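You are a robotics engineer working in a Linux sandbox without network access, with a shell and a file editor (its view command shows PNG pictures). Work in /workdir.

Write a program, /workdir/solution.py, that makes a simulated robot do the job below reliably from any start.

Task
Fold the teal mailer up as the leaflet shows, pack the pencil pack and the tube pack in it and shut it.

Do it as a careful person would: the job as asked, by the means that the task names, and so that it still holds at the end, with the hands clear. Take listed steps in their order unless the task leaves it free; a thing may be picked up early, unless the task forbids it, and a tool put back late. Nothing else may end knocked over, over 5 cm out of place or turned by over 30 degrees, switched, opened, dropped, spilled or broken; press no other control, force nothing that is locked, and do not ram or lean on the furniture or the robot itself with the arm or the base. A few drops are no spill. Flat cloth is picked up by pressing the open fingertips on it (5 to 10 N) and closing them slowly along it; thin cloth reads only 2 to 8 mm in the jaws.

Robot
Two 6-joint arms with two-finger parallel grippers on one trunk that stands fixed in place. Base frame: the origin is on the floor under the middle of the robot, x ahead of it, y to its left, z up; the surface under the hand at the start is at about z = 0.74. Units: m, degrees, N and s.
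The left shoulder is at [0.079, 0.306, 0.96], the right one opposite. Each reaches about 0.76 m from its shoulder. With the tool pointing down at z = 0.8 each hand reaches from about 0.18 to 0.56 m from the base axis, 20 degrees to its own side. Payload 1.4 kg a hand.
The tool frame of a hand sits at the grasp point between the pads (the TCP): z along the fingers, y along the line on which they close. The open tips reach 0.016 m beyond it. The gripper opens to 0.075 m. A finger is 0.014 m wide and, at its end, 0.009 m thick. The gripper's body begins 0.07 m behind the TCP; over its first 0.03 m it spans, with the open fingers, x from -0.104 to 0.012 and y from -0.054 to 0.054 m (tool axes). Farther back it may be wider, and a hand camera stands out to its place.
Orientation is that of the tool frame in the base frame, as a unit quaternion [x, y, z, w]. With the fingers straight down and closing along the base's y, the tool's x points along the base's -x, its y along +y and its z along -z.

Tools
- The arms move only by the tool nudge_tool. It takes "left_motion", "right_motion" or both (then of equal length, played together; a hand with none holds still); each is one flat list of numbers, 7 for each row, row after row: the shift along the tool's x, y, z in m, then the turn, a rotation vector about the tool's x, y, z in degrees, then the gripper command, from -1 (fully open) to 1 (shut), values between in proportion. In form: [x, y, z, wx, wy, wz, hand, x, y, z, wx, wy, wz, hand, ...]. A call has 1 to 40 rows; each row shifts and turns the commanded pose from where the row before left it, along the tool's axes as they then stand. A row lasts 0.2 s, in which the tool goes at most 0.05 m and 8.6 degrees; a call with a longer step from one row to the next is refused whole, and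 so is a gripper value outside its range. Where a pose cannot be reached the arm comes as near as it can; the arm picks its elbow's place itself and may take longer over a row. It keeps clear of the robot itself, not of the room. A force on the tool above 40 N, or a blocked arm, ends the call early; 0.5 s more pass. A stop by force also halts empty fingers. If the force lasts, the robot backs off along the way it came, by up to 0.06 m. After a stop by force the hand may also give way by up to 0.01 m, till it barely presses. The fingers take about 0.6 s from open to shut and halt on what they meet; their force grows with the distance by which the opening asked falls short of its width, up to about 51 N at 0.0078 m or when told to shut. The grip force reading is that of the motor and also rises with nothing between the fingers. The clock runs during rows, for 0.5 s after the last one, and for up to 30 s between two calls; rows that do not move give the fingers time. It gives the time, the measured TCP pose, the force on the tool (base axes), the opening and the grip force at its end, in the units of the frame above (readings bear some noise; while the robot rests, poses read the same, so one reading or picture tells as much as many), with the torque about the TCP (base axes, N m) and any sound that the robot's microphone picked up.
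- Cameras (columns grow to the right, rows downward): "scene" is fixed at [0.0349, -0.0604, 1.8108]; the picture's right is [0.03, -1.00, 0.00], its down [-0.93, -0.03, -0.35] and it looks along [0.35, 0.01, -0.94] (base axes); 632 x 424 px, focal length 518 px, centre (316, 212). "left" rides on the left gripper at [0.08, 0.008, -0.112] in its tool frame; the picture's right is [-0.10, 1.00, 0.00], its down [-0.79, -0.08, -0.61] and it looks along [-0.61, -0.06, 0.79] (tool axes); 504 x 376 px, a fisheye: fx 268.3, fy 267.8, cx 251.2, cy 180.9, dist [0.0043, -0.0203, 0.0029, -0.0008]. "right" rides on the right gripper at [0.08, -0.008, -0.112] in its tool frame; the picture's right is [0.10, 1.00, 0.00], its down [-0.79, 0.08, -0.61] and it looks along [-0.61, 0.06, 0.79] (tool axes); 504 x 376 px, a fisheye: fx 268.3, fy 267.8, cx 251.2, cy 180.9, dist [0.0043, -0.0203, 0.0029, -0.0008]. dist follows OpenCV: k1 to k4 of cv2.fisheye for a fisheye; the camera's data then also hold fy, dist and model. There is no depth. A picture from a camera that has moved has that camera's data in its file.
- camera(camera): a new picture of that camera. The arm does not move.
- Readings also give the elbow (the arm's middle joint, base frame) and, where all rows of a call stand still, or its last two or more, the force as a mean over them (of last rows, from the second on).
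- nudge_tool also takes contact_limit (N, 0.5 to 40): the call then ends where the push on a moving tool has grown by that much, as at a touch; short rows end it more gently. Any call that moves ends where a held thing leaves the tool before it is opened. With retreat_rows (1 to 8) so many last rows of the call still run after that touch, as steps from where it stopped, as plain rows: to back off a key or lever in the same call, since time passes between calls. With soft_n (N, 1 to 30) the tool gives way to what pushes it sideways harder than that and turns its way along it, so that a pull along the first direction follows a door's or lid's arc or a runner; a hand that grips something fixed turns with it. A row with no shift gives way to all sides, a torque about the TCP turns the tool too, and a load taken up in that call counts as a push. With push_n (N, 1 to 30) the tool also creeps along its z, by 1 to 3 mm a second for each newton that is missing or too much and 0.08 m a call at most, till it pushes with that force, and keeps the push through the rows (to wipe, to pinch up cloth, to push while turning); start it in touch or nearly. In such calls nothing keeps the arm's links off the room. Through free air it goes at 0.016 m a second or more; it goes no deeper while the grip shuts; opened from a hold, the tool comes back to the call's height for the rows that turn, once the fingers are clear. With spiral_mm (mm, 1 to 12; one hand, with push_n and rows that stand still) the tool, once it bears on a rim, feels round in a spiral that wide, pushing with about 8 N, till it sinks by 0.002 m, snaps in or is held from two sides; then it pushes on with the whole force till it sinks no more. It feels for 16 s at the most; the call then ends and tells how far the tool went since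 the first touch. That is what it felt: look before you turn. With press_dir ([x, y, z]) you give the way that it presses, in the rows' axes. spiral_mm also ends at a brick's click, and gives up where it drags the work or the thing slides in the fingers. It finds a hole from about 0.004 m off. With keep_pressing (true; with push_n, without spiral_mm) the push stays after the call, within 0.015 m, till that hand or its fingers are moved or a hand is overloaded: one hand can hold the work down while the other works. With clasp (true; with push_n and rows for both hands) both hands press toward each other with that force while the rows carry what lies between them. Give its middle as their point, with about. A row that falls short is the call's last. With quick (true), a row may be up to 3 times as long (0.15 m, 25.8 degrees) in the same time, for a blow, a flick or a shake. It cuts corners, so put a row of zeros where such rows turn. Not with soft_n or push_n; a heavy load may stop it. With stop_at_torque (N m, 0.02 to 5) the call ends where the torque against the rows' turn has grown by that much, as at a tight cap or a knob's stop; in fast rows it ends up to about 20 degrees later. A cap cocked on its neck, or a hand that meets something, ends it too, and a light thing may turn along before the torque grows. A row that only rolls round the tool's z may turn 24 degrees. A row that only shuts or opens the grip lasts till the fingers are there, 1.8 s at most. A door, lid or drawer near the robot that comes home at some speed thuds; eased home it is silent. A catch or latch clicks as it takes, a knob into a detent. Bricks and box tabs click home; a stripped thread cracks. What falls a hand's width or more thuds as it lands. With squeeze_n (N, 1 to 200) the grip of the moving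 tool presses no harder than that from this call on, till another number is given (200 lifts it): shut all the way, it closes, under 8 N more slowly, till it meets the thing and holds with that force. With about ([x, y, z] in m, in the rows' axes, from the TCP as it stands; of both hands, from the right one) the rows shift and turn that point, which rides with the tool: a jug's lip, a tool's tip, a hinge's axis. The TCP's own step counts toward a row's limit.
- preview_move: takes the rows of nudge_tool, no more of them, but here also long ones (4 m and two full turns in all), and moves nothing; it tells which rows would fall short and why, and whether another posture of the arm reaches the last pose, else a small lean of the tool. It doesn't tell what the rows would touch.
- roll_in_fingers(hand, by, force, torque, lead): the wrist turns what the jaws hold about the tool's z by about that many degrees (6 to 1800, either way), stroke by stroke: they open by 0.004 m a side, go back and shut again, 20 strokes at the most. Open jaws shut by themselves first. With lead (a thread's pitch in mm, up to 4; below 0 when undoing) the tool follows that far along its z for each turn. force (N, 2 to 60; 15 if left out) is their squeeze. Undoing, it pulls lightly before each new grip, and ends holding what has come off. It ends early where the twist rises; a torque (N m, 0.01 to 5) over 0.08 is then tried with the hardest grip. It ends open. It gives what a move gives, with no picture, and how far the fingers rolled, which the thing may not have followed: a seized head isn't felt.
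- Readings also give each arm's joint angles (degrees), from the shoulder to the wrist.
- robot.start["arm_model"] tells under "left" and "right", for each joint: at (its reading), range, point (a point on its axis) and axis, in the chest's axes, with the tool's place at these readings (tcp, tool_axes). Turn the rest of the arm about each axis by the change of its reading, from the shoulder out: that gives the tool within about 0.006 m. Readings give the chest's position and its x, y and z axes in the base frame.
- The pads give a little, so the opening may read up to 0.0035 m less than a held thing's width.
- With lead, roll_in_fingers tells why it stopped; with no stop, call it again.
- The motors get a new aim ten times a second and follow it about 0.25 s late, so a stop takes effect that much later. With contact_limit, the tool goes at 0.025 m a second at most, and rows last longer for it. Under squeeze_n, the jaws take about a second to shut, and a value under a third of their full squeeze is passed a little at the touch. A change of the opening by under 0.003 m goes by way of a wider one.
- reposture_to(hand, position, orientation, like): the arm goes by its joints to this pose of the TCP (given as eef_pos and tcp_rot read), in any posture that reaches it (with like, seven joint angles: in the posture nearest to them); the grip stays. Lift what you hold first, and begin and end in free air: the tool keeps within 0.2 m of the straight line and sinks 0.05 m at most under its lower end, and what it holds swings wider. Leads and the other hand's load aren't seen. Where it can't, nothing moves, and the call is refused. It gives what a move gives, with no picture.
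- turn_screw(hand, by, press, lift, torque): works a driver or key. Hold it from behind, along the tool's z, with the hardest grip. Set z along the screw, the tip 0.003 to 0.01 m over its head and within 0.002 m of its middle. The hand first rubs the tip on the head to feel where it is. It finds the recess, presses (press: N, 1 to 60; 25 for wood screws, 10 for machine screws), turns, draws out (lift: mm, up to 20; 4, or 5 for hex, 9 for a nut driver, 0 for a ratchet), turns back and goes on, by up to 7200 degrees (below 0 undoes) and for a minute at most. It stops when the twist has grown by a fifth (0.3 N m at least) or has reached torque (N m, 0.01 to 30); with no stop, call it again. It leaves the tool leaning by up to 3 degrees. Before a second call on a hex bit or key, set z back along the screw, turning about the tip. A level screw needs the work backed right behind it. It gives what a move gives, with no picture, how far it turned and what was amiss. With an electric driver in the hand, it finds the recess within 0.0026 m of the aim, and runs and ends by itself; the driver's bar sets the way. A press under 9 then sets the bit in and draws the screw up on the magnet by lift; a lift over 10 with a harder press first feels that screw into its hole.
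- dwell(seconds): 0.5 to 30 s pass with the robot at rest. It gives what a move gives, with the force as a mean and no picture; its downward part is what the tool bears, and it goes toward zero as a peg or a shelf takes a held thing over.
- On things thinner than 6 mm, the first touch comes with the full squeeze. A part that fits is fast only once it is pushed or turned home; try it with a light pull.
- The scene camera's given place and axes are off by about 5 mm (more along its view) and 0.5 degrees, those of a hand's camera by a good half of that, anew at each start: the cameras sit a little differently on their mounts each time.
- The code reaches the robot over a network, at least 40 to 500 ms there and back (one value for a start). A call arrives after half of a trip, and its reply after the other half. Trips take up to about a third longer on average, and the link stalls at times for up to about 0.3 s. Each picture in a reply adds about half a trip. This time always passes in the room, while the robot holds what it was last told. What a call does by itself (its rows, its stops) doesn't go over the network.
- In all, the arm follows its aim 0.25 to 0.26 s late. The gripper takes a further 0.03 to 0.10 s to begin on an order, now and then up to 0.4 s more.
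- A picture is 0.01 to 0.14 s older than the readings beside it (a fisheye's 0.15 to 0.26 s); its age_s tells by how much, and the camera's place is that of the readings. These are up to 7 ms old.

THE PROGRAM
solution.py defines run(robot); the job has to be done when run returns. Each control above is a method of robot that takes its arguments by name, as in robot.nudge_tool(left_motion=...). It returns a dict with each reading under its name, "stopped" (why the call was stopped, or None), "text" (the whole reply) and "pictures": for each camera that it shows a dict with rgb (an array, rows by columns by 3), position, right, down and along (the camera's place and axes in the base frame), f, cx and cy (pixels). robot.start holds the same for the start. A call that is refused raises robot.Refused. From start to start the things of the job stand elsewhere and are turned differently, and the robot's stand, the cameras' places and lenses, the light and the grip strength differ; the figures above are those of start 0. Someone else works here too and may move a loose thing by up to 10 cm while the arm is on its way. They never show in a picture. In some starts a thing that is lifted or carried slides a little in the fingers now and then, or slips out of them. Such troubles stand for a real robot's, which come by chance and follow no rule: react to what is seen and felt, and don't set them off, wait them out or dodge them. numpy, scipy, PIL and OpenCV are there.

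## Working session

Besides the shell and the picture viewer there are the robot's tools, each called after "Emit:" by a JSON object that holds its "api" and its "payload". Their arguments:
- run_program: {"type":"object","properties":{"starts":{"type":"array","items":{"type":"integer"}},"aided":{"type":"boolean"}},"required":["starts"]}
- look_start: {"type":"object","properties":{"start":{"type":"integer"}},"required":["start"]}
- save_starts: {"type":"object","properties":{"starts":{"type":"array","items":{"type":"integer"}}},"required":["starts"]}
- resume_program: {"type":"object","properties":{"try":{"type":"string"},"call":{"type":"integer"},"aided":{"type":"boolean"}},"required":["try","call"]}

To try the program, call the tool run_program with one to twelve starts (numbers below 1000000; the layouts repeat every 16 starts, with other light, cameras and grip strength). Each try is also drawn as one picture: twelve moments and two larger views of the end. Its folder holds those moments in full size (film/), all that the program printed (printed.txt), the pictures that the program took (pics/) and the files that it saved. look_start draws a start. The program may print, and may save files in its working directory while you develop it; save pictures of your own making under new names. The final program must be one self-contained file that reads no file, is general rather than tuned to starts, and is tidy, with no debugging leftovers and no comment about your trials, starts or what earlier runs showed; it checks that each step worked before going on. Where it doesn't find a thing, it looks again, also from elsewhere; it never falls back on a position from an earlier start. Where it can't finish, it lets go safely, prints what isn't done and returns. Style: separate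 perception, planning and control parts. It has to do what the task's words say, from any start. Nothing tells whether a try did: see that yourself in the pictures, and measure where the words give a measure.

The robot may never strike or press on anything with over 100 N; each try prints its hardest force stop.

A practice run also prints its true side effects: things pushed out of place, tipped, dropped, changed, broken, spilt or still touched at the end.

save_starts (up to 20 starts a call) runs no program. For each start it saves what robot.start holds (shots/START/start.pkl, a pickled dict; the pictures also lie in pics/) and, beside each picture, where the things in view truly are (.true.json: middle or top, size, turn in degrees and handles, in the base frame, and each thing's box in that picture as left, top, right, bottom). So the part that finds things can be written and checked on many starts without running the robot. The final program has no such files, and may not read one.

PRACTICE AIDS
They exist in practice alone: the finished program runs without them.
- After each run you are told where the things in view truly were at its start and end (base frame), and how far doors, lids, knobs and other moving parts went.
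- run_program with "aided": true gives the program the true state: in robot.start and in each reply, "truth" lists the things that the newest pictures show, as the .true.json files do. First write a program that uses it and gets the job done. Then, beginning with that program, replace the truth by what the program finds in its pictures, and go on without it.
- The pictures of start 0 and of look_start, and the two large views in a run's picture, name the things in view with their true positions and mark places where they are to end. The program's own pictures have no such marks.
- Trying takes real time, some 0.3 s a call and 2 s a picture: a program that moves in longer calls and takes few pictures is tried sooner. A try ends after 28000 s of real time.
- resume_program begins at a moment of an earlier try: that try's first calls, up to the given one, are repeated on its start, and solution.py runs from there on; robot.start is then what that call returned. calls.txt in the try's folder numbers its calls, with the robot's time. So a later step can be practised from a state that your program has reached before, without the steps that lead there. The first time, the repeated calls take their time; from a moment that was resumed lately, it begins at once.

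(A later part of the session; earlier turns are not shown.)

Emit:
{"api": "run_program", "payload": {"starts": [3], "aided": true}}

```text
start 3: the program ran to its end; ended at 20 s after 10 calls; force stops 0; side effects: none; picture: runs/003_start3/film.png
truly, at the start (base frame, m): teal mailer middle [0.352, -0.003, 0.741], turned -92.0 degrees; pencil pack middle [0.392, 0.351, 0.748], turned 69.0 degrees; teal mailer inside top [0.356, -0.003, 0.743], turned -92.0 degrees; tube pack middle [0.495, -0.21, 0.748], turned 126.0 degrees; teal mailer left inner wall middle [0.357, 0.178, 0.741], turned to -0.0 degrees (shut 90.0, open 0.0); teal mailer left wall top middle [0.357, 0.147, 0.741], turned to -0.0 degrees (shut 90.0, open 0.0); teal mailer left outer wall middle [0.356, 0.114, 0.741], turned to -0.0 degrees (shut 90.0, open 0.0); teal mailer left back ear middle [0.434, 0.102, 0.741], turned to 0.0 degrees (shut 90.0, open 0.0); teal mailer left front ear middle [0.276, 0.106, 0.741], turned to -0.0 degrees (shut 90.0, open 0.0); teal mailer left lid wing middle [0.515, 0.09, 0.741], turned to 0.0 degrees (shut 90.0, open 0.0); teal mailer back wall middle [0.433, -0.006, 0.741], turned to -0.0 degrees (shut 90.0, open 0.0); teal mailer front wall middle [0.272, -0.001, 0.741], turned to 0.0 degrees (shut 90.0, open 0.0); teal mailer lid middle [0.511, -0.008, 0.741], turned to -0.0 degrees (shut 90.0, open 0.0); teal mailer right inner wall middle [0.347, -0.184, 0.741], turned to -0.0 degrees (shut 90.0, open 0.0); teal mailer tuck flap middle [0.587, -0.01, 0.741], turned to -0.0 degrees (shut 90.0, open 0.0); teal mailer right back ear middle [0.428, -0.113, 0.741], turned to 0.0 degrees (shut 90.0, open 0.0)
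truly, at the end (base frame, m): teal mailer middle [0.352, -0.003, 0.742], turned -92.0 degrees; pencil pack middle [0.392, 0.351, 0.748], turned 69.0 degrees; teal mailer inside top [0.356, -0.003, 0.743], turned -92.0 degrees; tube pack middle [0.495, -0.21, 0.748], turned 126.0 degrees; teal mailer left inner wall middle [0.357, 0.178, 0.742], turned to 0.1 degrees (shut 90.0, open 0.0); teal mailer left wall top middle [0.357, 0.147, 0.742], turned to -0.0 degrees (shut 90.0, open 0.0); teal mailer left outer wall middle [0.356, 0.114, 0.742], turned to -0.0 degrees (shut 90.0, open 0.0); teal mailer left back ear middle [0.434, 0.102, 0.742], turned to -0.0 degrees (shut 90.0, open 0.0); teal mailer left front ear middle [0.276, 0.106, 0.742], turned to -0.0 degrees (shut 90.0, open 0.0); teal mailer left lid wing middle [0.515, 0.09, 0.742], turned to -0.0 degrees (shut 90.0, open 0.0); teal mailer back wall middle [0.433, -0.006, 0.742], turned to 0.0 degrees (shut 90.0, open 0.0); teal mailer front wall middle [0.272, -0.001, 0.742], turned to -0.0 degrees (shut 90.0, open 0.0); teal mailer lid middle [0.511, -0.008, 0.742], turned to -0.0 degrees (shut 90.0, open 0.0); teal mailer right outer wall middle [0.349, -0.121, 0.742], turned to 0.0 degrees (shut 90.0, open 0.0); teal mailer right back ear middle [0.428, -0.113, 0.741], turned to 0.0 degrees (shut 90.0, open 0.0); teal mailer tuck flap middle [0.587, -0.01, 0.742], turned to -0.0 degrees (shut 90.0, open 0.0)
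truly, parts that move: teal mailer left inner wall turns from 90 (shut) to 0 (open) degrees: -0 at the start, -0 to 0.1 on the way, 0.1 at the end; teal mailer left wall top turns from 90 (shut) to 0 (open) degrees: -0 at the start, -0 to -0 on the way, -0 at the end; teal mailer left outer wall turns from 90 (shut) to 0 (open) degrees: -0 at the start, -0 to -0 on the way, -0 at the end; teal mailer left back ear turns from 90 (shut) to 0 (open) degrees: 0 at the start, 0 to 0 on the way, -0 at the end; teal mailer left front ear turns from 90 (shut) to 0 (open) degrees: -0 at the start, -0 to -0 on the way, -0 at the end; teal mailer left lid wing turns from 90 (shut) to 0 (open) degrees: 0 at the start, 0 to 0 on the way, -0 at the end; teal mailer back wall turns from 90 (shut) to 0 (open) degrees: -0 at the start, -0 to -0 on the way, 0 at the end; teal mailer front wall turns from 90 (shut) to 0 (open) degrees: 0 at the start, 0 to 0 on the way, -0 at the end
629]
right_eef_pos: [0.2741, -0.4496, 0.9506]
right_tcp_rot: [0.003, 1.0, -0.004, -0.005]
right_force: [0.2, -0.8, -0.1]
right_mean force: [-0.19, 0.11, -0.07]
right_ft_torque: [-0.01, -0.01, 0.0]
right_gripper_width: 0.0753
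right_gripper_force: 0.2
right_joint angles: [-29.9, 6.3, 0.0, 104.7, 69.2, 90.6, -29.6]
right_elbow: [0.1022, -0.3219, 1.2225]
chest position: [0.0001, 0.0002, 0.9599]
chest axes: [[1.0, 0.0, 0.0], [0.0, 1.0, 0.0], [0.0, 0.0, 1.0]]
['teal mailer', 'pencil pack', 'teal mailer inside', 'tube pack', 'teal mailer left inner wall', 'teal mailer left wall top', 'teal mailer left outer wall', 'teal mailer left back ear', 'teal mailer left front ear', 'teal mailer left lid wing', 'teal mailer back wall', 'teal mailer front wall', 'teal mailer lid', 'teal mailer tuck flap', 'teal mailer right back ear', 'teal mailer right outer wall']
--- up wall 0.99 keys ['stopped', 'text', 'time', 'left_eef_pos', 'left_tcp_rot', 'left_force', 'left_ft_torque', 'left_gripper_width', 'left_gripper_force', 'left_joint angles', 'left_elbow', 'right_eef_pos', 'right_tcp_rot', 'right_force', 'right_ft_torque', 'right_gripper_width', 'right_gripper_force', 'right_joint angles', 'right_elbow', "left joints allow a turn about the tool's z of", 'chest position', 'chest axes', 'truth', 'pictures'] pics []
time: 19.5
left_eef_pos: [0.3584, 0.16, 0.8122]
left_tcp_rot: [0.0, 1.0, -0.007, -0.002]
left_force: [1.2, 0.2, -0.5]
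left_ft_torque: [-0.03, -0.07, -0.01]
left_gripper_width: 0.0001
left_gripper_force: 38.0
left_joint angles: [21.8, 30.9, 0.0, 105.0, 44.0, 89.2, 21.9]
left_elbow: [0.2064, 0.243, 1.1853]
right_eef_pos: [0.2741, -0.4496, 0.9506]
right_tcp_rot: [0.003, 1.0, -0.004, -0.005]
right_force: [0.9, -0.4, 0.5]
right_ft_torque: [-0.01, -0.02, 0.0]
right_gripper_width: 0.0753
right_gripper_force: 0.1
right_joint angles: [-29.9, 6.3, 0.0, 104.7, 69.2, 90.6, -29.6]
right_elbow: [0.1022, -0.3219, 1.2225]
left joints allow a turn about the tool's z of: [140.0, -100.0]
chest position: [0.0001, 0.0002, 0.9599]
chest axes: [[1.0, 0.0, 0.0], [0.0, 1.0, 0.0], [0.0, 0.0, 1.0]]
['teal mailer', 'pencil pack', 'teal mailer inside', 'tube pack', 'teal mailer left inner wall', 'teal mailer left wall top', 'teal mailer left outer wall', 'teal mailer left back ear', 'teal mailer left front ear', 'teal mailer left lid wing', 'teal mailer back wall', 'teal mailer front wall', 'teal mailer lid', 'teal mailer right outer wall', 'teal mailer right back ear', 'teal mailer tuck flap']
```

```bash
cd /workdir; ls -R runs/003_start3; cat runs/003_start3/calls.txt; grep -v "^right_\|^chest\|^\['teal" runs/003_start3/printed.txt | cut -c1-400
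```

```text
runs/003_start3:
calls.txt
film
film.png
pics
printed.txt
solution.py

runs/003_start3/film:
00_0s.png
01_0s.png
02_5s.png
03_5s.png
04_5s.png
05_5s.png
06_5s.png
07_17s.png
08_17s.png
09_17s.png
10_20s.png
11_20s.png

runs/003_start3/pics:
000_left.json
000_left.png
000_right.json
000_right.png
000_scene.json
000_scene.png
006_scene.json
006_scene.png
1 1.2 s nudge_tool
2 2.6 s nudge_tool
3 3.9 s nudge_tool
4 5.2 s nudge_tool
5 5.4 s camera
6 5.7 s preview_move
7 7.4 s dwell
8 16.5 s nudge_tool
9 18.2 s dwell
10 19.5 s nudge_tool
/workdir/runs/003_start3 ['.link', 'solution.py', 'printed.txt', 'pics'] 3.13.15 (main, Aug  5 2026, 12:25:43) [GCC 15.3.0]
['Refused', 'start']
--- down wall 0.92 keys ['stopped', 'text', 'time', 'left_eef_pos', 'left_tcp_rot', 'left_force', 'left_ft_torque', 'left_gripper_width', 'left_gripper_force', 'left_joint angles', 'left_elbow', 'right_eef_pos', 'right_tcp_rot', 'right_force', 'right_ft_torque', 'right_gripper_width', 'right_gripper_force', 'right_joint angles', 'right_elbow', "left joints allow a turn about the tool's z of", 'che
time: 1.2
left_eef_pos: [0.3628, 0.1595, 0.8995]
left_tcp_rot: [-0.001, 1.0, -0.012, 0.011]
left_force: [-0.6, -0.2, 0.0]
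left_ft_torque: [0.04, 0.02, 0.01]
left_gripper_width: 0.0001
left_gripper_force: 37.8
left_joint angles: [21.7, 22.9, 0.0, 95.2, 60.2, 89.2, 21.7]
left_elbow: [0.1731, 0.2528, 1.2021]
left joints allow a turn about the tool's z of: [140.0, -100.0]
--- still wall 0.88 keys ['stopped', 'text', 'time', 'left_eef_pos', 'left_tcp_rot', 'left_force', 'left_mean force', 'left_ft_torque', 'left_gripper_width', 'left_gripper_force', 'left_joint angles', 'left_elbow', 'right_eef_pos', 'right_tcp_rot', 'right_force', 'right_mean force', 'right_ft_torque', 'right_gripper_width', 'right_gripper_force', 'right_joint angles', 'right_elbow', "left joints a
time: 2.6
left_eef_pos: [0.3626, 0.1595, 0.8995]
left_tcp_rot: [-0.001, 1.0, -0.012, 0.011]
left_force: [-0.2, 0.0, 1.7]
left_mean force: [-0.07, 0.02, 0.44]
left_ft_torque: [-0.02, 0.06, -0.01]
left_gripper_width: 0.0001
left_gripper_force: 38.3
left_joint angles: [21.7, 22.9, 0.0, 95.2, 60.3, 89.2, 21.8]
left_elbow: [0.1731, 0.2528, 1.2021]
left joints allow a turn about the tool's z of: [140.0, -100.0]
--- still wall 0.91 keys ['stopped', 'text', 'time', 'left_eef_pos', 'left_tcp_rot', 'left_force', 'left_mean force', 'left_ft_torque', 'left_gripper_width', 'left_gripper_force', 'left_joint angles', 'left_elbow', 'right_eef_pos', 'right_tcp_rot', 'right_force', 'right_mean force', 'right_ft_torque', 'right_gripper_width', 'right_gripper_force', 'right_joint angles', 'right_elbow', "left joints a
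time: 3.9
left_eef_pos: [0.3625, 0.1595, 0.8994]
left_tcp_rot: [-0.001, 1.0, -0.012, 0.011]
left_force: [0.7, 0.1, 1.3]
left_mean force: [0.07, 0.08, 0.27]
left_ft_torque: [0.04, 0.04, -0.01]
left_gripper_width: 0.0001
left_gripper_force: 38.1
left_joint angles: [21.7, 22.9, 0.0, 95.2, 60.3, 89.2, 21.8]
left_elbow: [0.1731, 0.2528, 1.2021]
left joints allow a turn about the tool's z of: [140.0, -100.0]
--- up wall 0.98 keys ['stopped', 'text', 'time', 'left_eef_pos', 'left_tcp_rot', 'left_force', 'left_ft_torque', 'left_gripper_width', 'left_gripper_force', 'left_joint angles', 'left_elbow', 'right_eef_pos', 'right_tcp_rot', 'right_force', 'right_ft_torque', 'right_gripper_width', 'right_gripper_force', 'right_joint angles', 'right_elbow', "left joints allow a turn about the tool's z of", 'chest
time: 5.2
left_eef_pos: [0.3617, 0.1595, 0.9458]
left_tcp_rot: [0.001, 1.0, -0.007, -0.003]
left_force: [-0.8, 0.8, -0.8]
left_ft_torque: [0.0, -0.01, -0.02]
left_gripper_width: 0.0001
left_gripper_force: 38.3
left_joint angles: [21.7, 22.6, 0.0, 85.2, 72.2, 89.2, 21.7]
left_elbow: [0.1738, 0.2564, 1.2026]
left joints allow a turn about the tool's z of: [140.0, -100.0]
--- cam wall 1.36 keys ['stopped', 'text', 'taken', 'truth', 'pictures'] pics ['scene']
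taken
--- prev wall 0.54 keys ['stopped', 'text', 'left hand would fall short', 'truth', 'pictures'] pics []
left hand would fall short: row 2 (row 2: joint 2 at its end (1 is at the shoulder); short by 0.508 m and 0.0 degrees; no clear posture reaches the last pose from here)
--- dwell wall 1.08 keys ['stopped', 'text', 'time', 'left_eef_pos', 'left_tcp_rot', 'left_force', 'left_mean force', 'left_ft_torque', 'left_gripper_width', 'left_gripper_force', 'left_joint angles', 'left_elbow', 'right_eef_pos', 'right_tcp_rot', 'right_force', 'right_mean force', 'right_ft_torque', 'right_gripper_width', 'right_gripper_force', 'right_joint angles', 'right_elbow', 'chest positio
time: 7.4
left_eef_pos: [0.3621, 0.1597, 0.946]
left_tcp_rot: [0.0, 1.0, -0.007, -0.002]
left_force: [0.3, -0.1, -0.6]
left_mean force: [-0.02, -0.3, -0.81]
left_ft_torque: [0.02, -0.02, -0.01]
left_gripper_width: 0.0001
left_gripper_force: 38.2
left_joint angles: [21.7, 22.6, 0.0, 85.2, 72.1, 89.2, 21.7]
left_elbow: [0.1738, 0.2564, 1.2026]
--- touch wall 6.65 keys ['stopped', 'text', 'time', 'left_eef_pos', 'left_tcp_rot', 'left_force', 'left_ft_torque', 'left_gripper_width', 'left_gripper_force', 'left_joint angles', 'left_elbow', 'right_eef_pos', 'right_tcp_rot', 'right_force', 'right_ft_torque', 'right_gripper_width', 'right_gripper_force', 'right_joint angles', 'right_elbow', "left joints allow a turn about the tool's z of", 'ch
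time: 16.5
left_eef_pos: [0.3651, 0.1571, 0.7596]
left_tcp_rot: [0.0, 1.0, -0.01, 0.004]
left_force: [-0.1, 0.1, 0.1]
left_ft_torque: [0.0, 0.0, -0.02]
left_gripper_width: 0.0001
left_gripper_force: 37.9
left_joint angles: [21.9, 38.4, 0.0, 106.6, 34.0, 89.2, 21.9]
left_elbow: [0.2324, 0.229, 1.1629]
left joints allow a turn about the tool's z of: [140.0, -100.0]
stopped in row 21 (left hand): the force on the tool changed by as much as was asked; the commanded pose now lies on the row's line, as far along as the tool got
--- dwell wall 1.65 keys ['stopped', 'text', 'time', 'left_eef_pos', 'left_tcp_rot', 'left_force', 'left_mean force', 'left_ft_torque', 'left_gripper_width', 'left_gripper_force', 'left_joint angles', 'left_elbow', 'right_eef_pos', 'right_tcp_rot', 'right_force', 'right_mean force', 'right_ft_torque', 'right_gripper_width', 'right_gripper_force', 'right_joint angles', 'right_elbow', 'chest positio
time: 18.2
left_eef_pos: [0.3651, 0.1562, 0.7596]
left_tcp_rot: [0.0, 1.0, -0.01, 0.004]
left_force: [0.2, 0.4, 0.0]
left_mean force: [0.28, -0.17, 0.27]
left_ft_torque: [0.0, 0.03, 0.01]
left_gripper_width: 0.0001
left_gripper_force: 38.0
left_joint angles: [22.0, 38.4, 0.0, 106.6, 34.0, 89.2, 22.0]
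left_elbow: [0.2324, 0.229, 1.1629]
--- up wall 0.99 keys ['stopped', 'text', 'time', 'left_eef_pos', 'left_tcp_rot', 'left_force', 'left_ft_torque', 'left_gripper_width', 'left_gripper_force', 'left_joint angles', 'left_elbow', 'right_eef_pos', 'right_tcp_rot', 'right_force', 'right_ft_torque', 'right_gripper_width', 'right_gripper_force', 'right_joint angles', 'right_elbow', "left joints allow a turn about the tool's z of", 'chest
time: 19.5
left_eef_pos: [0.3584, 0.16, 0.8122]
left_tcp_rot: [0.0, 1.0, -0.007, -0.002]
left_force: [1.2, 0.2, -0.5]
left_ft_torque: [-0.03, -0.07, -0.01]
left_gripper_width: 0.0001
left_gripper_force: 38.0
left_joint angles: [21.8, 30.9, 0.0, 105.0, 44.0, 89.2, 21.9]
left_elbow: [0.2064, 0.243, 1.1853]
left joints allow a turn about the tool's z of: [140.0, -100.0]
```

View /workdir/runs/003_start3/film.png

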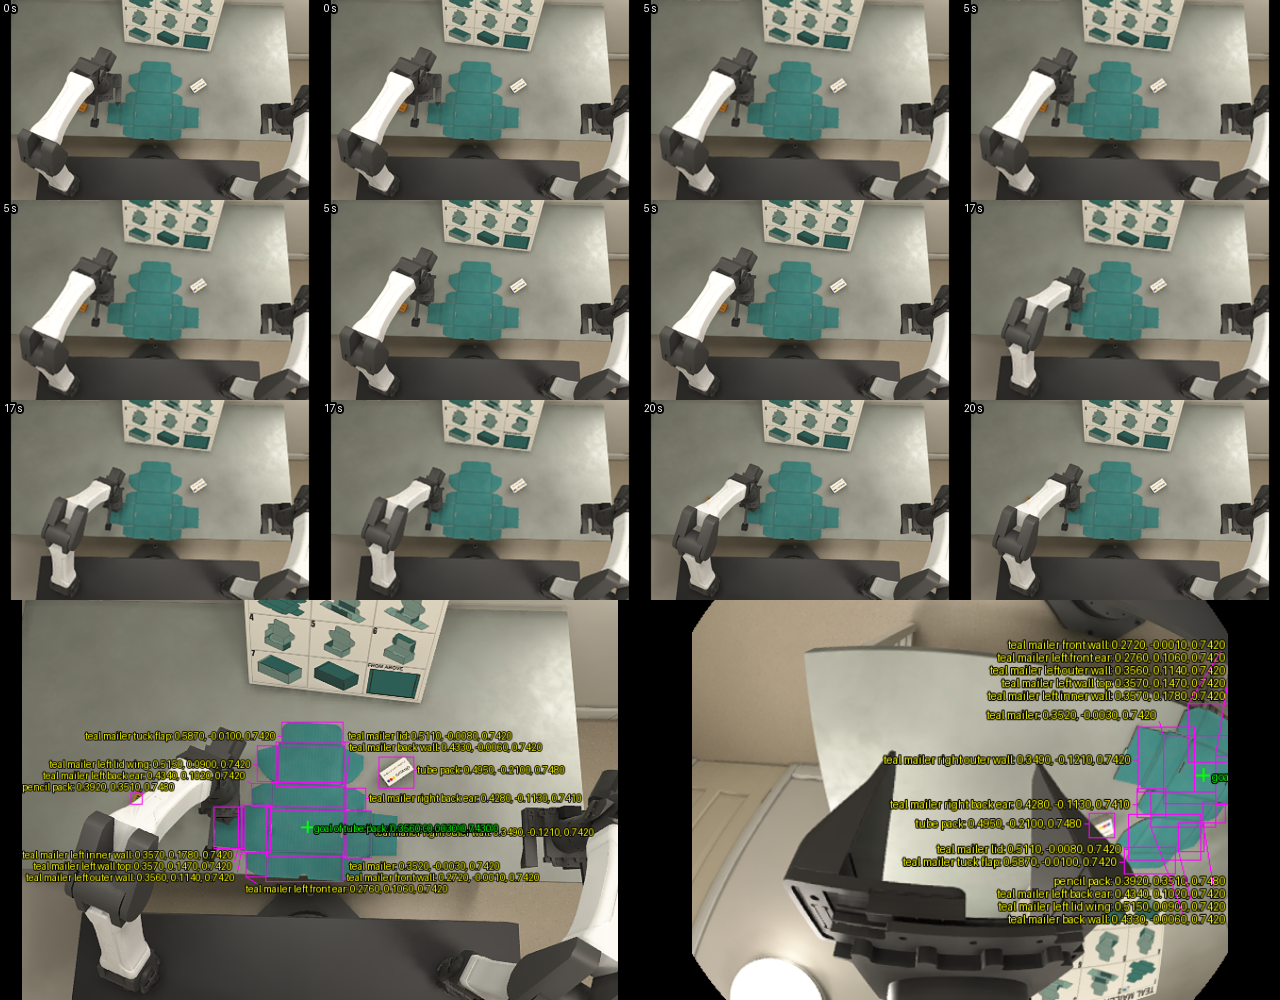

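```bash
cd /workdir; mkdir -p dev; cat > dev/kin0.py <<'EOF'
import pickle, numpy as np
from scipy.spatial.transform import Rotation as Ro
np.set_printoptions(precision=4,suppress=True,linewidth=200)
def zero_model(m):
    at=np.radians(m['at']); P=np.array(m['point']); A=np.array(m['axis']); tcp=np.array(m['tcp']); R=np.array(m['tool_axes']).T
    idx=[0,1,3,4,5,6]; at=at[idx]; P=P[idx].copy(); A=A[idx].copy()
    for j in range(6):
        r=Ro.from_rotvec(-at[j]*A[j]/np.linalg.norm(A[j])).as_matrix()
        P[j+1:]=(P[j+1:]-P[j])@r.T+P[j]; A[j+1:]=A[j+1:]@r.T; tcp=r@(tcp-P[j])+P[j]; R=r@R
    return P,A,tcp,R
for i in [0,3,7]:
    d=pickle.load(open(f'/workdir/shots/{i}/start.pkl','rb'))
    for s in ['left','right']:
        P,A,t,R=zero_model(d['arm_model'][s]); print(i,s); print(np.c_[P,A]); print(t,R.ravel())
for i in range(16):
    d=pickle.load(open(f'/workdir/shots/{i}/start.pkl','rb'))
    for s in ['left','right']:
        p=d['pictures'][s]; R=Ro.from_quat(d[s+'_tcp_rot']).as_matrix()
        print(i,s,R.T@(p['position']-d[s+'_eef_pos']),R.T@p['along'],R.T@p['right'],p['f'],p.get('model'),p['cx'],p['cy'],p['rgb'].shape, p.get('dist'))
    p=d['pictures']['scene']; print('   scene',p['f'],p['cx'],p['cy'],p['rgb'].shape,p.get('dist'))
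EOF
python3 dev/kin0.py
```

```text
0 left
[[ 0.06    0.3    -0.0409  0.      0.     -1.    ]
 [ 0.08    0.3     0.      0.      1.      0.    ]
 [ 0.08    0.3     0.264   0.      1.      0.    ]
 [ 0.02    0.2999  0.509   0.      1.     -0.    ]
 [-0.0196  0.3     0.583  -1.      0.      0.    ]
 [ 0.02    0.2647  0.5831 -0.      1.      0.    ]]
[0.064  0.1336 0.583 ] [ 1.     -0.0001  0.      0.     -0.     -1.     -0.      1.     -0.    ]
0 right
[[ 0.06   -0.3    -0.0409  0.      0.      1.    ]
 [ 0.08   -0.2999  0.     -0.0001  1.      0.    ]
 [ 0.08   -0.3     0.264  -0.0001  1.      0.    ]
 [ 0.02   -0.3     0.509  -0.0001  1.      0.    ]
 [-0.0194 -0.3     0.583   1.      0.0001  0.    ]
 [ 0.02   -0.2647  0.583  -0.0001  1.     -0.    ]]
[ 0.064  -0.1337  0.583 ] [ 1.      0.0001 -0.0001  0.0002 -0.0001  1.      0.     -1.     -0.    ]
3 left
[[ 0.06    0.3    -0.0409  0.      0.     -1.    ]
 [ 0.08    0.3    -0.      0.0001  1.      0.    ]
 [ 0.08    0.3     0.264   0.0001  1.      0.    ]
 [ 0.0201  0.3     0.509   0.0001  1.      0.    ]
 [-0.0195  0.3001  0.5829 -1.      0.0002 -0.0001]
 [ 0.0201  0.2647  0.5829  0.0001  1.      0.0001]]
[0.064  0.1337 0.5829] [ 1.     -0.0001 -0.0001 -0.0001 -0.0001 -1.      0.0001  1.     -0.0001]
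3 right
[[ 0.06   -0.3    -0.0409  0.      0.      1.    ]
 [ 0.08   -0.2999  0.     -0.      1.      0.    ]
 [ 0.08   -0.3     0.264  -0.      1.     -0.    ]
 [ 0.02   -0.2999  0.509  -0.      1.     -0.    ]
 [-0.0195 -0.3     0.5829  1.      0.      0.0001]
 [ 0.0199 -0.2646  0.583  -0.      1.     -0.    ]]
[ 0.064  -0.1337  0.583 ] [ 1.      0.0002 -0.     -0.     -0.0001  1.      0.0001 -1.     -0.    ]
7 left
[[ 0.06    0.3    -0.0409  0.      0.     -1.    ]
 [ 0.08    0.2999  0.      0.0001  1.      0.    ]
 [ 0.08    0.3     0.264   0.0001  1.      0.    ]
 [ 0.02    0.2999  0.5089  0.0001  1.      0.    ]
 [-0.0196  0.3     0.5829 -1.      0.0001 -0.    ]
 [ 0.0199  0.2648  0.5829  0.0001  1.      0.    ]]
[0.0639 0.1337 0.5829] [ 1.     -0.0001 -0.0001 -0.0002 -0.     -1.      0.0002  1.     -0.    ]
7 right
[[ 0.06   -0.3    -0.0409  0.      0.      1.    ]
 [ 0.08   -0.3     0.     -0.      1.      0.    ]
 [ 0.08   -0.3     0.264  -0.      1.     -0.    ]
 [ 0.02   -0.3     0.509  -0.      1.     -0.    ]
 [-0.0196 -0.3     0.583   1.     -0.0001  0.    ]
 [ 0.0199 -0.2648  0.583   0.      1.      0.    ]]
[ 0.064  -0.1338  0.583 ] [ 1.      0.0001  0.     -0.      0.0001  1.      0.     -1.      0.    ]
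0 left [ 0.0806  0.0085 -0.1121] [-0.6097 -0.0601  0.7903] [-0.0957  0.9954  0.0019] 268.3 fisheye 251.2 180.9 (376, 504, 3) [ 0.0043 -0.0203  0.0029 -0.0008]
0 right [ 0.0806 -0.0073 -0.1114] [-0.6102  0.0608  0.79  ] [ 0.0991  0.995  -0.0001] 268.3 fisheye 251.2 180.9 (376, 504, 3) [ 0.0043 -0.0203  0.0029 -0.0008]
   scene 518.2 316.0 212.0 (424, 632, 3) None
1 left [ 0.0808  0.0084 -0.1117] [-0.6092 -0.0601  0.7907] [-0.0977  0.9952  0.0003] 268.3 fisheye 251.2 180.9 (376, 504, 3) [ 0.0043 -0.0203  0.0029 -0.0008]
1 right [ 0.08   -0.0073 -0.1112] [-0.6088  0.0588  0.7912] [0.0973 0.9952 0.001 ] 268.3 fisheye 251.2 180.9 (376, 504, 3) [ 0.0043 -0.0203  0.0029 -0.0008]
   scene 553.6 316.0 212.0 (424, 632, 3) None
2 left [ 0.0798  0.0071 -0.112 ] [-0.6096 -0.0589  0.7906] [-0.0978  0.9952 -0.0015] 268.3 fisheye 251.2 180.9 (376, 504, 3) [ 0.0043 -0.0203  0.0029 -0.0008]
2 right [ 0.0805 -0.0083 -0.1113] [-0.6088  0.062   0.7909] [ 0.0987  0.9951 -0.0021] 268.3 fisheye 251.2 180.9 (376, 504, 3) [ 0.0043 -0.0203  0.0029 -0.0008]
   scene 582.5 316.0 212.0 (424, 632, 3) None
3 left [ 0.0796  0.0073 -0.112 ] [-0.6095 -0.0593  0.7907] [-0.0968  0.9953 -0.    ] 268.3 fisheye 251.2 180.9 (376, 504, 3) [ 0.0043 -0.0203  0.0029 -0.0008]
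3 right [ 0.0804 -0.0087 -0.1113] [-0.6112  0.0612  0.7891] [ 0.0993  0.995  -0.0002] 268.3 fisheye 251.2 180.9 (376, 504, 3) [ 0.0043 -0.0203  0.0029 -0.0008]
   scene 500.8 316.0 212.0 (424, 632, 3) None
4 left [ 0.0808  0.0074 -0.1123] [-0.609 -0.059  0.791] [-0.0956  0.9954  0.0006] 268.3 fisheye 251.2 180.9 (376, 504, 3) [ 0.0043 -0.0203  0.0029 -0.0008]
4 right [ 0.0808 -0.008  -0.1113] [-0.6078  0.0589  0.7918] [0.0972 0.9953 0.0006] 268.3 fisheye 251.2 180.9 (376, 504, 3) [ 0.0043 -0.0203  0.0029 -0.0008]
   scene 545.2 316.0 212.0 (424, 632, 3) None
5 left [ 0.0802  0.0069 -0.1119] [-0.6078 -0.0581  0.792 ] [-0.0963  0.9954 -0.001 ] 268.3 fisheye 251.2 180.9 (376, 504, 3) [ 0.0043 -0.0203  0.0029 -0.0008]
5 right [ 0.0806 -0.0084 -0.1115] [-0.6082  0.0612  0.7914] [ 0.0984  0.9952 -0.0014] 268.3 fisheye 251.2 180.9 (376, 504, 3) [ 0.0043 -0.0203  0.0029 -0.0008]
   scene 369.8 316.0 212.0 (424, 632, 3) None
6 left [ 0.0801  0.0084 -0.112 ] [-0.609  -0.0608  0.7908] [-0.0989  0.9951  0.0003] 268.3 fisheye 251.2 180.9 (376, 504, 3) [ 0.0043 -0.0203  0.0029 -0.0008]
6 right [ 0.0803 -0.0071 -0.1108] [-0.6107  0.0594  0.7897] [0.0978 0.9952 0.0009] 268.3 fisheye 251.2 180.9 (376, 504, 3) [ 0.0043 -0.0203  0.0029 -0.0008]
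   scene 582.5 316.0 212.0 (424, 632, 3) None
7 left [ 0.0808  0.0083 -0.1118] [-0.6099 -0.0599  0.7902] [-0.0978  0.9952 -0.0001] 268.3 fisheye 251.2 180.9 (376, 504, 3) [ 0.0043 -0.0203  0.0029 -0.0008]
7 right [ 0.0802 -0.0075 -0.111 ] [-0.6087  0.0599  0.7911] [ 0.0965  0.9954 -0.0013] 268.3 fisheye 251.2 180.9 (376, 504, 3) [ 0.0043 -0.0203  0.0029 -0.0008]
   scene 534.0 316.0 212.0 (424, 632, 3) None
8 left [ 0.0809  0.0082 -0.1122] [-0.608  -0.0597  0.7917] [-0.0966  0.9954  0.0009] 268.3 fisheye 251.2 180.9 (376, 504, 3) [ 0.0043 -0.0203  0.0029 -0.0008]
8 right [ 0.0804 -0.0075 -0.1112] [-0.6089  0.0598  0.7911] [0.0994 0.995  0.0014] 268.3 fisheye 251.2 180.9 (376, 504, 3) [ 0.0043 -0.0203  0.0029 -0.0008]
   scene 558.7 316.0 212.0 (424, 632, 3) None
9 left [ 0.0796  0.0079 -0.112 ] [-0.6094 -0.0603  0.7905] [-0.0991  0.995  -0.0005] 268.3 fisheye 251.2 180.9 (376, 504, 3) [ 0.0043 -0.0203  0.0029 -0.0008]
9 right [ 0.0797 -0.0082 -0.111 ] [-0.6099  0.0602  0.7902] [ 0.097   0.9953 -0.0009] 268.3 fisheye 251.2 180.9 (376, 504, 3) [ 0.0043 -0.0203  0.0029 -0.0008]
   scene 279.1 316.0 212.0 (424, 632, 3) None
10 left [ 0.0809  0.0079 -0.1119] [-0.6111 -0.0588  0.7894] [-0.0966  0.9953 -0.0008] 268.3 fisheye 251.2 180.9 (376, 504, 3) [ 0.0043 -0.0203  0.0029 -0.0008]
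10 right [ 0.0804 -0.0077 -0.1114] [-0.6102  0.0598  0.7899] [0.0981 0.9953 0.0005] 268.3 fisheye 251.2 180.9 (376, 504, 3) [ 0.0043 -0.0203  0.0029 -0.0008]
   scene 535.1 316.0 212.0 (424, 632, 3) None
11 left [ 0.0805  0.0086 -0.1117] [-0.6082 -0.0595  0.7915] [-0.0985  0.9952 -0.0007] 268.3 fisheye 251.2 180.9 (376, 504, 3) [ 0.0043 -0.0203  0.0029 -0.0008]
11 right [ 0.0797 -0.007  -0.1112] [-0.6082  0.0596  0.7915] [0.0977 0.9952 0.0002] 268.3 fisheye 251.2 180.9 (376, 504, 3) [ 0.0043 -0.0203  0.0029 -0.0008]
   scene 463.9 316.0 212.0 (424, 632, 3) None
12 left [ 0.0806  0.0072 -0.1121] [-0.6088 -0.0604  0.791 ] [-0.1003  0.9949 -0.0012] 268.3 fisheye 251.2 180.9 (376, 504, 3) [ 0.0043 -0.0203  0.0029 -0.0008]
12 right [ 0.0808 -0.0078 -0.1113] [-0.6094  0.0584  0.7907] [0.0958 0.9954 0.0002] 268.3 fisheye 251.2 180.9 (376, 504, 3) [ 0.0043 -0.0203  0.0029 -0.0008]
   scene 572.6 316.0 212.0 (424, 632, 3) None
13 left [ 0.0801  0.0079 -0.1118] [-0.6086 -0.0602  0.7912] [-0.0997  0.995  -0.001 ] 268.3 fisheye 251.2 180.9 (376, 504, 3) [ 0.0043 -0.0203  0.0029 -0.0008]
13 right [ 0.0803 -0.0083 -0.1111] [-0.6087  0.0604  0.7912] [ 0.0969  0.9952 -0.0015] 268.3 fisheye 251.2 180.9 (376, 504, 3) [ 0.0043 -0.0203  0.0029 -0.0008]
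   scene 531.5 316.0 212.0 (424, 632, 3) None
14 left [ 0.0805  0.0072 -0.1119] [-0.609  -0.0606  0.7908] [-0.0979  0.9952  0.001 ] 268.3 fisheye 251.2 180.9 (376, 504, 3) [ 0.0043 -0.0203  0.0029 -0.0008]
14 right [ 0.0805 -0.0084 -0.1115] [-0.6083  0.0594  0.7915] [0.0982 0.9951 0.0007] 268.3 fisheye 251.2 180.9 (376, 504, 3) [ 0.0043 -0.0203  0.0029 -0.0008]
   scene 534.1 316.0 212.0 (424, 632, 3) None
15 left [ 0.0799  0.007  -0.1119] [-0.6092 -0.0624  0.7907] [-0.0997  0.995   0.0017] 268.3 fisheye 251.2 180.9 (376, 504, 3) [ 0.0043 -0.0203  0.0029 -0.0008]
15 right [ 0.0804 -0.0085 -0.111 ] [-0.6098  0.0572  0.7905] [0.0948 0.9956 0.001 ] 268.3 fisheye 251.2 180.9 (376, 504, 3) [ 0.0043 -0.0203  0.0029 -0.0008]
   scene 529.7 316.0 212.0 (424, 632, 3) None
```

```bash
cd /workdir; cat > dev/kin.py <<'EOF'
import numpy as np
from scipy.spatial.transform import Rotation as Ro
np.set_printoptions(precision=4,suppress=True,linewidth=200)
SIGN={'left':1.0,'right':-1.0}
LO=np.radians([-148,-88,2,-88,2,-118.]); HI=np.radians([173,118,175,88,178,118.])
def rot(axis,deg):
    a=np.asarray(axis,float); return Ro.from_rotvec(np.radians(deg)*a/np.linalg.norm(a)).as_matrix()
def rv(v): return Ro.from_rotvec(v).as_matrix()
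def logr(R): return Ro.from_matrix(R).as_rotvec()
def pose(p,R):
    T=np.eye(4); T[:3,:3]=R; T[:3,3]=p; return T
def inv(T): return pose(-T[:3,:3].T@T[:3,3],T[:3,:3].T)
def unit(v): v=np.asarray(v,float); return v/np.linalg.norm(v)
def frame(z,x):
    z=unit(z); x=np.asarray(x,float); x=unit(x-z*(x@z)); return np.c_[x,np.cross(z,x),z]
def chain(side):
    s=SIGN[side]; y=0.3*s
    P=np.array([[.06,y,.92],[.08,y,.96],[.08,y,1.224],[.02,y,1.469],[.02,y,1.543],[.02,y,1.543]])
    A=np.array([[0,0,-s],[0,1,0],[0,1,0],[0,1,0],[-s,0,0],[0,1,0]],float)
    T0=pose([.064,y-s*.1663,1.543],np.array([[1,0,0],[0,0,-s],[0,s,0]],float))
    return P,A,T0
CH={s:chain(s) for s in SIGN}
def fk_all(side,q):
    P,A,T0=CH[side]; T=np.eye(4); pts=[];ax=[];Ts=[]
    for p,a,t in zip(P,A,q):
        pts.append(T[:3,:3]@p+T[:3,3]); ax.append(T[:3,:3]@a)
        r=rv(a*t); T=T@pose(p-r@p,r); Ts.append(T)
    return T@T0,np.array(pts),np.array(ax),Ts
def fk(side,q): return fk_all(side,q)[0]
def jac(side,q):
    T,p,a,_=fk_all(side,q); return np.r_[np.cross(a,T[:3,3]-p).T,a.T]
def ik(side,T):
    s=SIGN[side]; R=T[:3,:3]; W=T[:3,3]-.1663*R[:,2]-.044*R[:,0]-[.06,.3*s,.96]
    az=np.arctan2(W[1],W[0]); B=rv([0,0,az]); z=B.T@R[:,2]
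    q5=np.arccos(np.clip(-s*z[1],-1,1)); phi=np.arctan2(z[0],z[2])%(2*np.pi)
    r=np.hypot(W[0],W[1])-.02-.074*np.sin(phi); h=W[2]-.074*np.cos(phi)
    l1,l2,off=.264,np.hypot(.06,.245),np.arctan2(.06,.245)
    c=(r*r+h*h-l1*l1-l2*l2)/(2*l1*l2)
    if abs(c)>1: return np.full(6,np.nan)
    e=np.arccos(c); q2=np.arctan2(r,h)-np.arctan2(l2*np.sin(e),l1+l2*np.cos(e)); q3=e+off
    q=np.array([-s*az,q2,q3,phi-q2-q3,q5,0.])
    T0,_,a,_=fk_all(side,q); x0=T0[:3,0]
    q[5]=np.arctan2(np.cross(x0,R[:,0])@a[5],x0@R[:,0]); return q
def margin(q): return -99 if np.isnan(q).any() else float(np.degrees(np.minimum(q-LO,HI-q).min()))
def read_q(r,side): return np.radians(np.array(r[side+'_joint angles'])[[0,1,3,4,5,6]])
def read_T(r,side): return pose(r[side+'_eef_pos'],Ro.from_quat(r[side+'_tcp_rot']).as_matrix())
def diff(A,B): return np.r_[(B[:3,3]-A[:3,3])*1e3,np.degrees(logr(B[:3,:3]@A[:3,:3].T))]
if __name__=='__main__':
    import pickle
    for i in range(0,16,3):
        d=pickle.load(open(f'/workdir/shots/{i}/start.pkl','rb'))
        for s in SIGN:
            q=read_q(d,s); print(diff(fk(s,q),read_T(d,s)),np.degrees(ik(s,read_T(d,s))-q))
EOF
python3 dev/kin.py
cat > dev/rig.py <<'EOF'
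"""Development rig: tracks the commanded poses, logs every call."""
import pickle, numpy as np
from kin import *
from PIL import Image
DOWN=frame([0,0,-1],[-1,0,0])
def lerp(A,B,t): return pose(A[:3,3]*(1-t)+B[:3,3]*t, A[:3,:3]@rv(t*logr(A[:3,:3].T@B[:3,:3])))
def nsteps(A,B,ds,da):
    return max(1,int(np.ceil(max(np.linalg.norm(A[:3,3]-B[:3,3])/ds,np.degrees(np.linalg.norm(logr(A[:3,:3].T@B[:3,:3])))/da)-1e-9)))
def dense(A,way,ds=.03,da=7):
    out=[]
    for B in way:
        n=nsteps(A,B,ds,da); out+=[lerp(A,B,(i+1)/n) for i in range(n)]; A=B
    return out
class Rig:
    def __init__(s,robot):
        s.r=robot; s.last=robot.start; s.log=[]; s.n=0
        s.cmd={h:read_T(robot.start,h) for h in SIGN}; s.grip={h:(1. if robot.start[h+'_gripper_width']<.01 else -1.) for h in SIGN}
        s.truth={}; s.note(robot.start,'start')
    def note(s,r,kind,**kw):
        for t in r.get('truth',[]): s.truth[t['name'].replace('teal mailer ','')]=dict(t,stamp=s.n)
        s.log.append(dict(kind=kind,n=s.n,cmd={h:s.cmd[h].copy() for h in SIGN},reply={k:v for k,v in r.items() if k!='text'},state={k:v for k,v in s.last.items() if k not in('text','pictures','truth')},**kw))
    def save(s): pickle.dump(s.log,open('log.pkl','wb'))
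    def T(s,h): return read_T(s.last,h)
    def q(s,h): return read_q(s.last,h)
    def play(s,paths,grips=None,**kw):
        grips=grips or {}
        n=max(len(p) for p in paths.values()); res=None
        for h in grips: s.grip[h]=grips[h]
        for a in range(0,n,40):
            args={};seg={}
            for h,p in paths.items():
                p=(list(p)+[p[-1]]*(n-len(p)))[a:a+40]; prev=s.cmd[h]; rows=[]
                for B in p:
                    D=inv(prev)@B; rows+=[*D[:3,3],*np.degrees(logr(D[:3,:3])),s.grip[h]]; prev=B
                args[h+'_motion']=[round(float(v),6) for v in rows]; seg[h]=[s.cmd[h]]+p
            res=s.r.nudge_tool(**args,**kw); s.n+=1; s.last=res
            for h in paths:
                s.cmd[h]=seg[h][-1]
                if res['stopped']:
                    P=np.array([T[:3,3] for T in seg[h]]); m=s.T(h)[:3,3]; d=P[1:]-P[:-1]
                    t=np.clip(((m-P[:-1])*d).sum(1)/((d*d).sum(1)+1e-12),0,1); k=np.argmin(np.linalg.norm(P[:-1]+t[:,None]*d-m,axis=1))
                    s.cmd[h]=lerp(seg[h][k],seg[h][k+1],t[k])
            s.note(res,'nudge',kw=kw,seg=seg)
            if res['stopped']: print('   stopped:',res['stopped'][:150]); break
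        return res
    def go(s,h,*way,grip=None,ds=.03,da=7,hold=0,**kw):
        p=dense(s.cmd[h],way,ds,da); p+=[p[-1]]*hold
        bad=min(margin(ik(h,T)) for T in p)
        if bad<0: print('   WARNING margin',h,bad)
        return s.play({h:p},{} if grip is None else {h:grip},**kw)
    def go2(s,L,R,ds=.03,da=7,**kw):
        return s.play({'left':dense(s.cmd['left'],L,ds,da),'right':dense(s.cmd['right'],R,ds,da)},**kw)
    def repo(s,h,T):
        res=s.r.reposture_to(hand=h,position=[float(v) for v in T[:3,3]],orientation=[float(v) for v in Ro.from_matrix(T[:3,:3]).as_quat()])
        s.n+=1; s.last=res; s.cmd[h]=T.copy(); s.note(res,'repo'); return res
    def dwell(s,t):
        res=s.r.dwell(seconds=t); s.n+=1; s.last=res; s.note(res,'dwell'); return res
    def cam(s,c,name=None):
        res=s.r.camera(camera=c); s.n+=1; s.note(res,'cam',cam=c,name=name)
        if name: Image.fromarray(res['pictures'][c]['rgb']).save(name+'.png')
        return res['pictures'][c]
    def angles(s,*names):
        return ' '.join(f"{k}={v['now']}{'' if v['stamp']==s.n else '*'}" for k,v in s.truth.items() if 'now' in v and (k in names or (not names and abs(v['now'])>.5)))
    def mailer(s):
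        m=s.truth['teal mailer']; return pose([*m['centre'][:2],.74],rot([0,0,1],m['yaw']))
EOF
cat > solution.py <<'EOF'
import sys; sys.path.insert(0,'/workdir/dev')
from rig import *
def run(robot):
    g=Rig(robot)
    try:
        # right camera looks at the left gripper
        Rr=frame([0.5,0.6,-0.62],[0,0,-1])
        def look_from(eye,at,h):
            al=unit(np.array(at)-eye); ca=unit([-.609,-SIGN[h]*.06,.791]); cr=unit([-SIGN[h]*.0975,.995,0]); C=frame(ca,cr)
            best=None
            for a in range(0,360,10):
                r=rot(al,a)@frame(al,[.3,.2,1]); R=r@C.T; T=pose(eye-R@np.array([.08,SIGN[h]*.008,-.112]),R)
                m=margin(ik(h,T))
                if best is None or m>best[0]: best=(m,T)
            return best
        tgt=np.array([.36,0.0,.95])
        m,T=look_from(np.array([.36,-.24,1.02]),tgt+[0,0,.04],'right'); print(m,T)
        g.go('left',pose([.36,.05,1.0],DOWN))
        g.repo('right',T)
        for grip in (-1,1):
            for a in (-90,-45,0,45,90) if grip<0 else (90,45,0,-45,-90):
                R=rot([0,0,1],a-40)@DOWN
                T=pose(np.array([.40,.02,.96])+.044*R[:,0],R)
                print(a,margin(ik('left',T)))
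                g.go('left',T,grip=grip,hold=3); g.cam('right',f'g{grip}_{a}')
            g.cam('left',f'own{grip}')
    finally: g.save()
EOF
```

```text
[-0.1041  0.0168  0.1756  0.102  -0.059  -0.0557] [ 0.0429 -0.1072  0.0695 -0.0492  0.0797 -0.0121]
[ 0.5079  0.0891 -0.0302 -0.1317 -0.0381 -0.0285] [ 0.0897 -0.0656  0.0954 -0.1574  0.0522  0.1171]
[-0.1728  0.3164 -0.0922 -0.0329  0.0605  0.0062] [-0.06   -0.0201  0.0591  0.0058 -0.0538 -0.0529]
[ 0.2184  0.3077 -0.0921 -0.0366  0.1015 -0.045 ] [ 0.1117  0.08   -0.0495  0.0411  0.0816  0.1571]
[-0.5395  0.1498  0.0085 -0.0322  0.0142  0.1429] [-0.1073 -0.0462  0.0509  0.0244 -0.0208  0.0356]
[ 0.0827 -0.1488  0.243   0.0209  0.0717 -0.0262] [ 0.0007  0.1081 -0.1982  0.1593  0.0291  0.0264]
[0.0452 0.3211 0.0651 0.0878 0.0036 0.1583] [-0.0188  0.0237 -0.0404 -0.041   0.0663  0.1393]
[ 0.4546  0.2121  0.2137  0.0253 -0.0102  0.0854] [ 0.0678  0.0678 -0.126   0.0585 -0.0273 -0.0176]
[ 0.2156 -0.1493 -0.1053 -0.0571 -0.0894 -0.0401] [ 0.0056 -0.0368  0.0596 -0.1284  0.0023 -0.0345]
[-0.3005  0.0491 -0.1272  0.0767  0.0035 -0.1268] [-0.0586  0.0085  0.0164  0.0288 -0.0538  0.0692]
[ 0.1892 -0.0684  0.1024 -0.0035 -0.0504  0.0879] [-0.0046 -0.0046 -0.0261 -0.0153  0.0233  0.083 ]
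[ 0.058  -0.1661  0.3091  0.0525 -0.0001  0.026 ] [-0.0476 -0.0203 -0.0422  0.0446 -0.0501 -0.0728]
```

Emit:
{"api": "run_program", "payload": {"starts": [3], "aided": true}}

```text
start 3: the program ran to its end; ended at 30 s after 24 calls; force stops 0; side effects: none; picture: runs/004_start3/film.png
truly, at the start (base frame, m): teal mailer middle [0.352, -0.003, 0.741], turned -92.0 degrees; pencil pack middle [0.392, 0.351, 0.748], turned 69.0 degrees; teal mailer inside top [0.356, -0.003, 0.743], turned -92.0 degrees; tube pack middle [0.495, -0.21, 0.748], turned 126.0 degrees; teal mailer left inner wall middle [0.357, 0.178, 0.741], turned to -0.0 degrees (shut 90.0, open 0.0); teal mailer left wall top middle [0.357, 0.147, 0.741], turned to -0.0 degrees (shut 90.0, open 0.0); teal mailer left outer wall middle [0.356, 0.114, 0.741], turned to -0.0 degrees (shut 90.0, open 0.0); teal mailer left back ear middle [0.434, 0.102, 0.741], turned to 0.0 degrees (shut 90.0, open 0.0); teal mailer left front ear middle [0.276, 0.106, 0.741], turned to -0.0 degrees (shut 90.0, open 0.0); teal mailer left lid wing middle [0.515, 0.09, 0.741], turned to 0.0 degrees (shut 90.0, open 0.0); teal mailer back wall middle [0.433, -0.006, 0.741], turned to -0.0 degrees (shut 90.0, open 0.0); teal mailer front wall middle [0.272, -0.001, 0.741], turned to 0.0 degrees (shut 90.0, open 0.0); teal mailer lid middle [0.511, -0.008, 0.741], turned to -0.0 degrees (shut 90.0, open 0.0); teal mailer right inner wall middle [0.347, -0.184, 0.741], turned to -0.0 degrees (shut 90.0, open 0.0); teal mailer tuck flap middle [0.587, -0.01, 0.741], turned to -0.0 degrees (shut 90.0, open 0.0); teal mailer right back ear middle [0.428, -0.113, 0.741], turned to 0.0 degrees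 (shut 90.0, open 0.0)
truly, at the end (base frame, m): teal mailer middle [0.352, -0.003, 0.741], turned -92.0 degrees; pencil pack middle [0.392, 0.351, 0.748], turned 69.0 degrees; teal mailer inside top [0.356, -0.003, 0.743], turned -92.0 degrees; tube pack middle [0.495, -0.21, 0.748], turned 126.0 degrees; teal mailer left back ear middle [0.434, 0.102, 0.741], turned to 0.0 degrees (shut 90.0, open 0.0); teal mailer left outer wall middle [0.356, 0.114, 0.741], turned to -0.0 degrees (shut 90.0, open 0.0); teal mailer left wall top middle [0.357, 0.147, 0.741], turned to -0.0 degrees (shut 90.0, open 0.0); teal mailer left inner wall middle [0.357, 0.178, 0.741], turned to -0.0 degrees (shut 90.0, open 0.0); teal mailer left lid wing middle [0.515, 0.09, 0.741], turned to 0.0 degrees (shut 90.0, open 0.0); teal mailer right outer wall middle [0.349, -0.121, 0.741], turned to -0.0 degrees (shut 90.0, open 0.0); teal mailer right wall top middle [0.348, -0.153, 0.741], turned to -0.0 degrees (shut 90.0, open 0.0); teal mailer back wall middle [0.433, -0.006, 0.741], turned to -0.0 degrees (shut 90.0, open 0.0); teal mailer right back ear middle [0.428, -0.113, 0.741], turned to 0.0 degrees (shut 90.0, open 0.0); teal mailer right inner wall middle [0.347, -0.184, 0.741], turned to -0.0 degrees (shut 90.0, open 0.0); teal mailer right front ear middle [0.27, -0.108, 0.741], turned to -0.0 degrees (shut 90.0, open 0.0); teal mailer left front ear middle [0.276, 0.106, 0.741], turned to -0.0 degrees (shut 90.0, open 0.0)
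truly, parts that move: teal mailer left inner wall turns from 90 (shut) to 0 (open) degrees: -0 at the start, -0 to -0 on the way, -0 at the end; teal mailer left wall top turns from 90 (shut) to 0 (open) degrees: -0 at the start, -0 to -0 on the way, -0 at the end; teal mailer left outer wall turns from 90 (shut) to 0 (open) degrees: -0 at the start, -0 to -0 on the way, -0 at the end; teal mailer left back ear turns from 90 (shut) to 0 (open) degrees: 0 at the start, 0 to 0 on the way, 0 at the end; teal mailer left front ear turns from 90 (shut) to 0 (open) degrees: -0 at the start, -0 to -0 on the way, -0 at the end; teal mailer left lid wing turns from 90 (shut) to 0 (open) degrees: 0 at the start, 0 to 0 on the way, 0 at the end; teal mailer back wall turns from 90 (shut) to 0 (open) degrees: -0 at the start, -0 to -0 on the way, -0 at the end; teal mailer front wall turns from 90 (shut) to 0 (open) degrees: 0 at the start, 0 to 0 on the way, 0 at the end
53.90735321545179 [[ 0.2251 -0.9431  0.2449  0.3619]
 [-0.6986  0.0189  0.7153 -0.1039]
 [-0.6792 -0.3321 -0.6545  0.9984]
 [ 0.      0.      0.      1.    ]]
   WARNING margin left -5.14348710571835
-90 2.766355162825108
   WARNING margin left -9.075617315980224
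-45 2.7663551628251843
0 2.766355162825108
45 2.766355162825108
90 2.766355162825108
90 2.766355162825108
45 2.766355162825108
0 2.766355162825108
-45 2.7663551628251843
-90 2.766355162825108
```

```bash
cd /workdir; cat > dev/mont.py <<'EOF'
import sys
from PIL import Image, ImageDraw
def mont(files,out,cols=3,scale=1.0,crop=None):
    ims=[Image.open(f).convert('RGB') for f in files]
    if crop: ims=[i.crop(crop) for i in ims]
    ims=[i.resize((int(i.width*scale),int(i.height*scale)),Image.LANCZOS) for i in ims]
    w=max(i.width for i in ims); h=max(i.height for i in ims)
    W=Image.new('RGB',(w*min(cols,len(ims)),h*((len(ims)+cols-1)//cols)))
    for k,(i,f) in enumerate(zip(ims,files)):
        ImageDraw.Draw(i).text((3,3),f.split('/')[-1][:-4],fill=(255,255,0)); W.paste(i,((k%cols)*w,(k//cols)*h))
    W.save(out)
if __name__=='__main__':
    mont(sys.argv[4:],sys.argv[1],int(sys.argv[2]),float(sys.argv[3]))
EOF
cd runs/004_start3; python3 ../../dev/mont.py /workdir/tmp/m.png 4 1 g-1_-90.png g-1_-45.png g-1_0.png g-1_45.png g-1_90.png own-1.png g1_-90.png g1_-45.png g1_0.png g1_45.png g1_90.png own1.png
```

```text
(no output)
```

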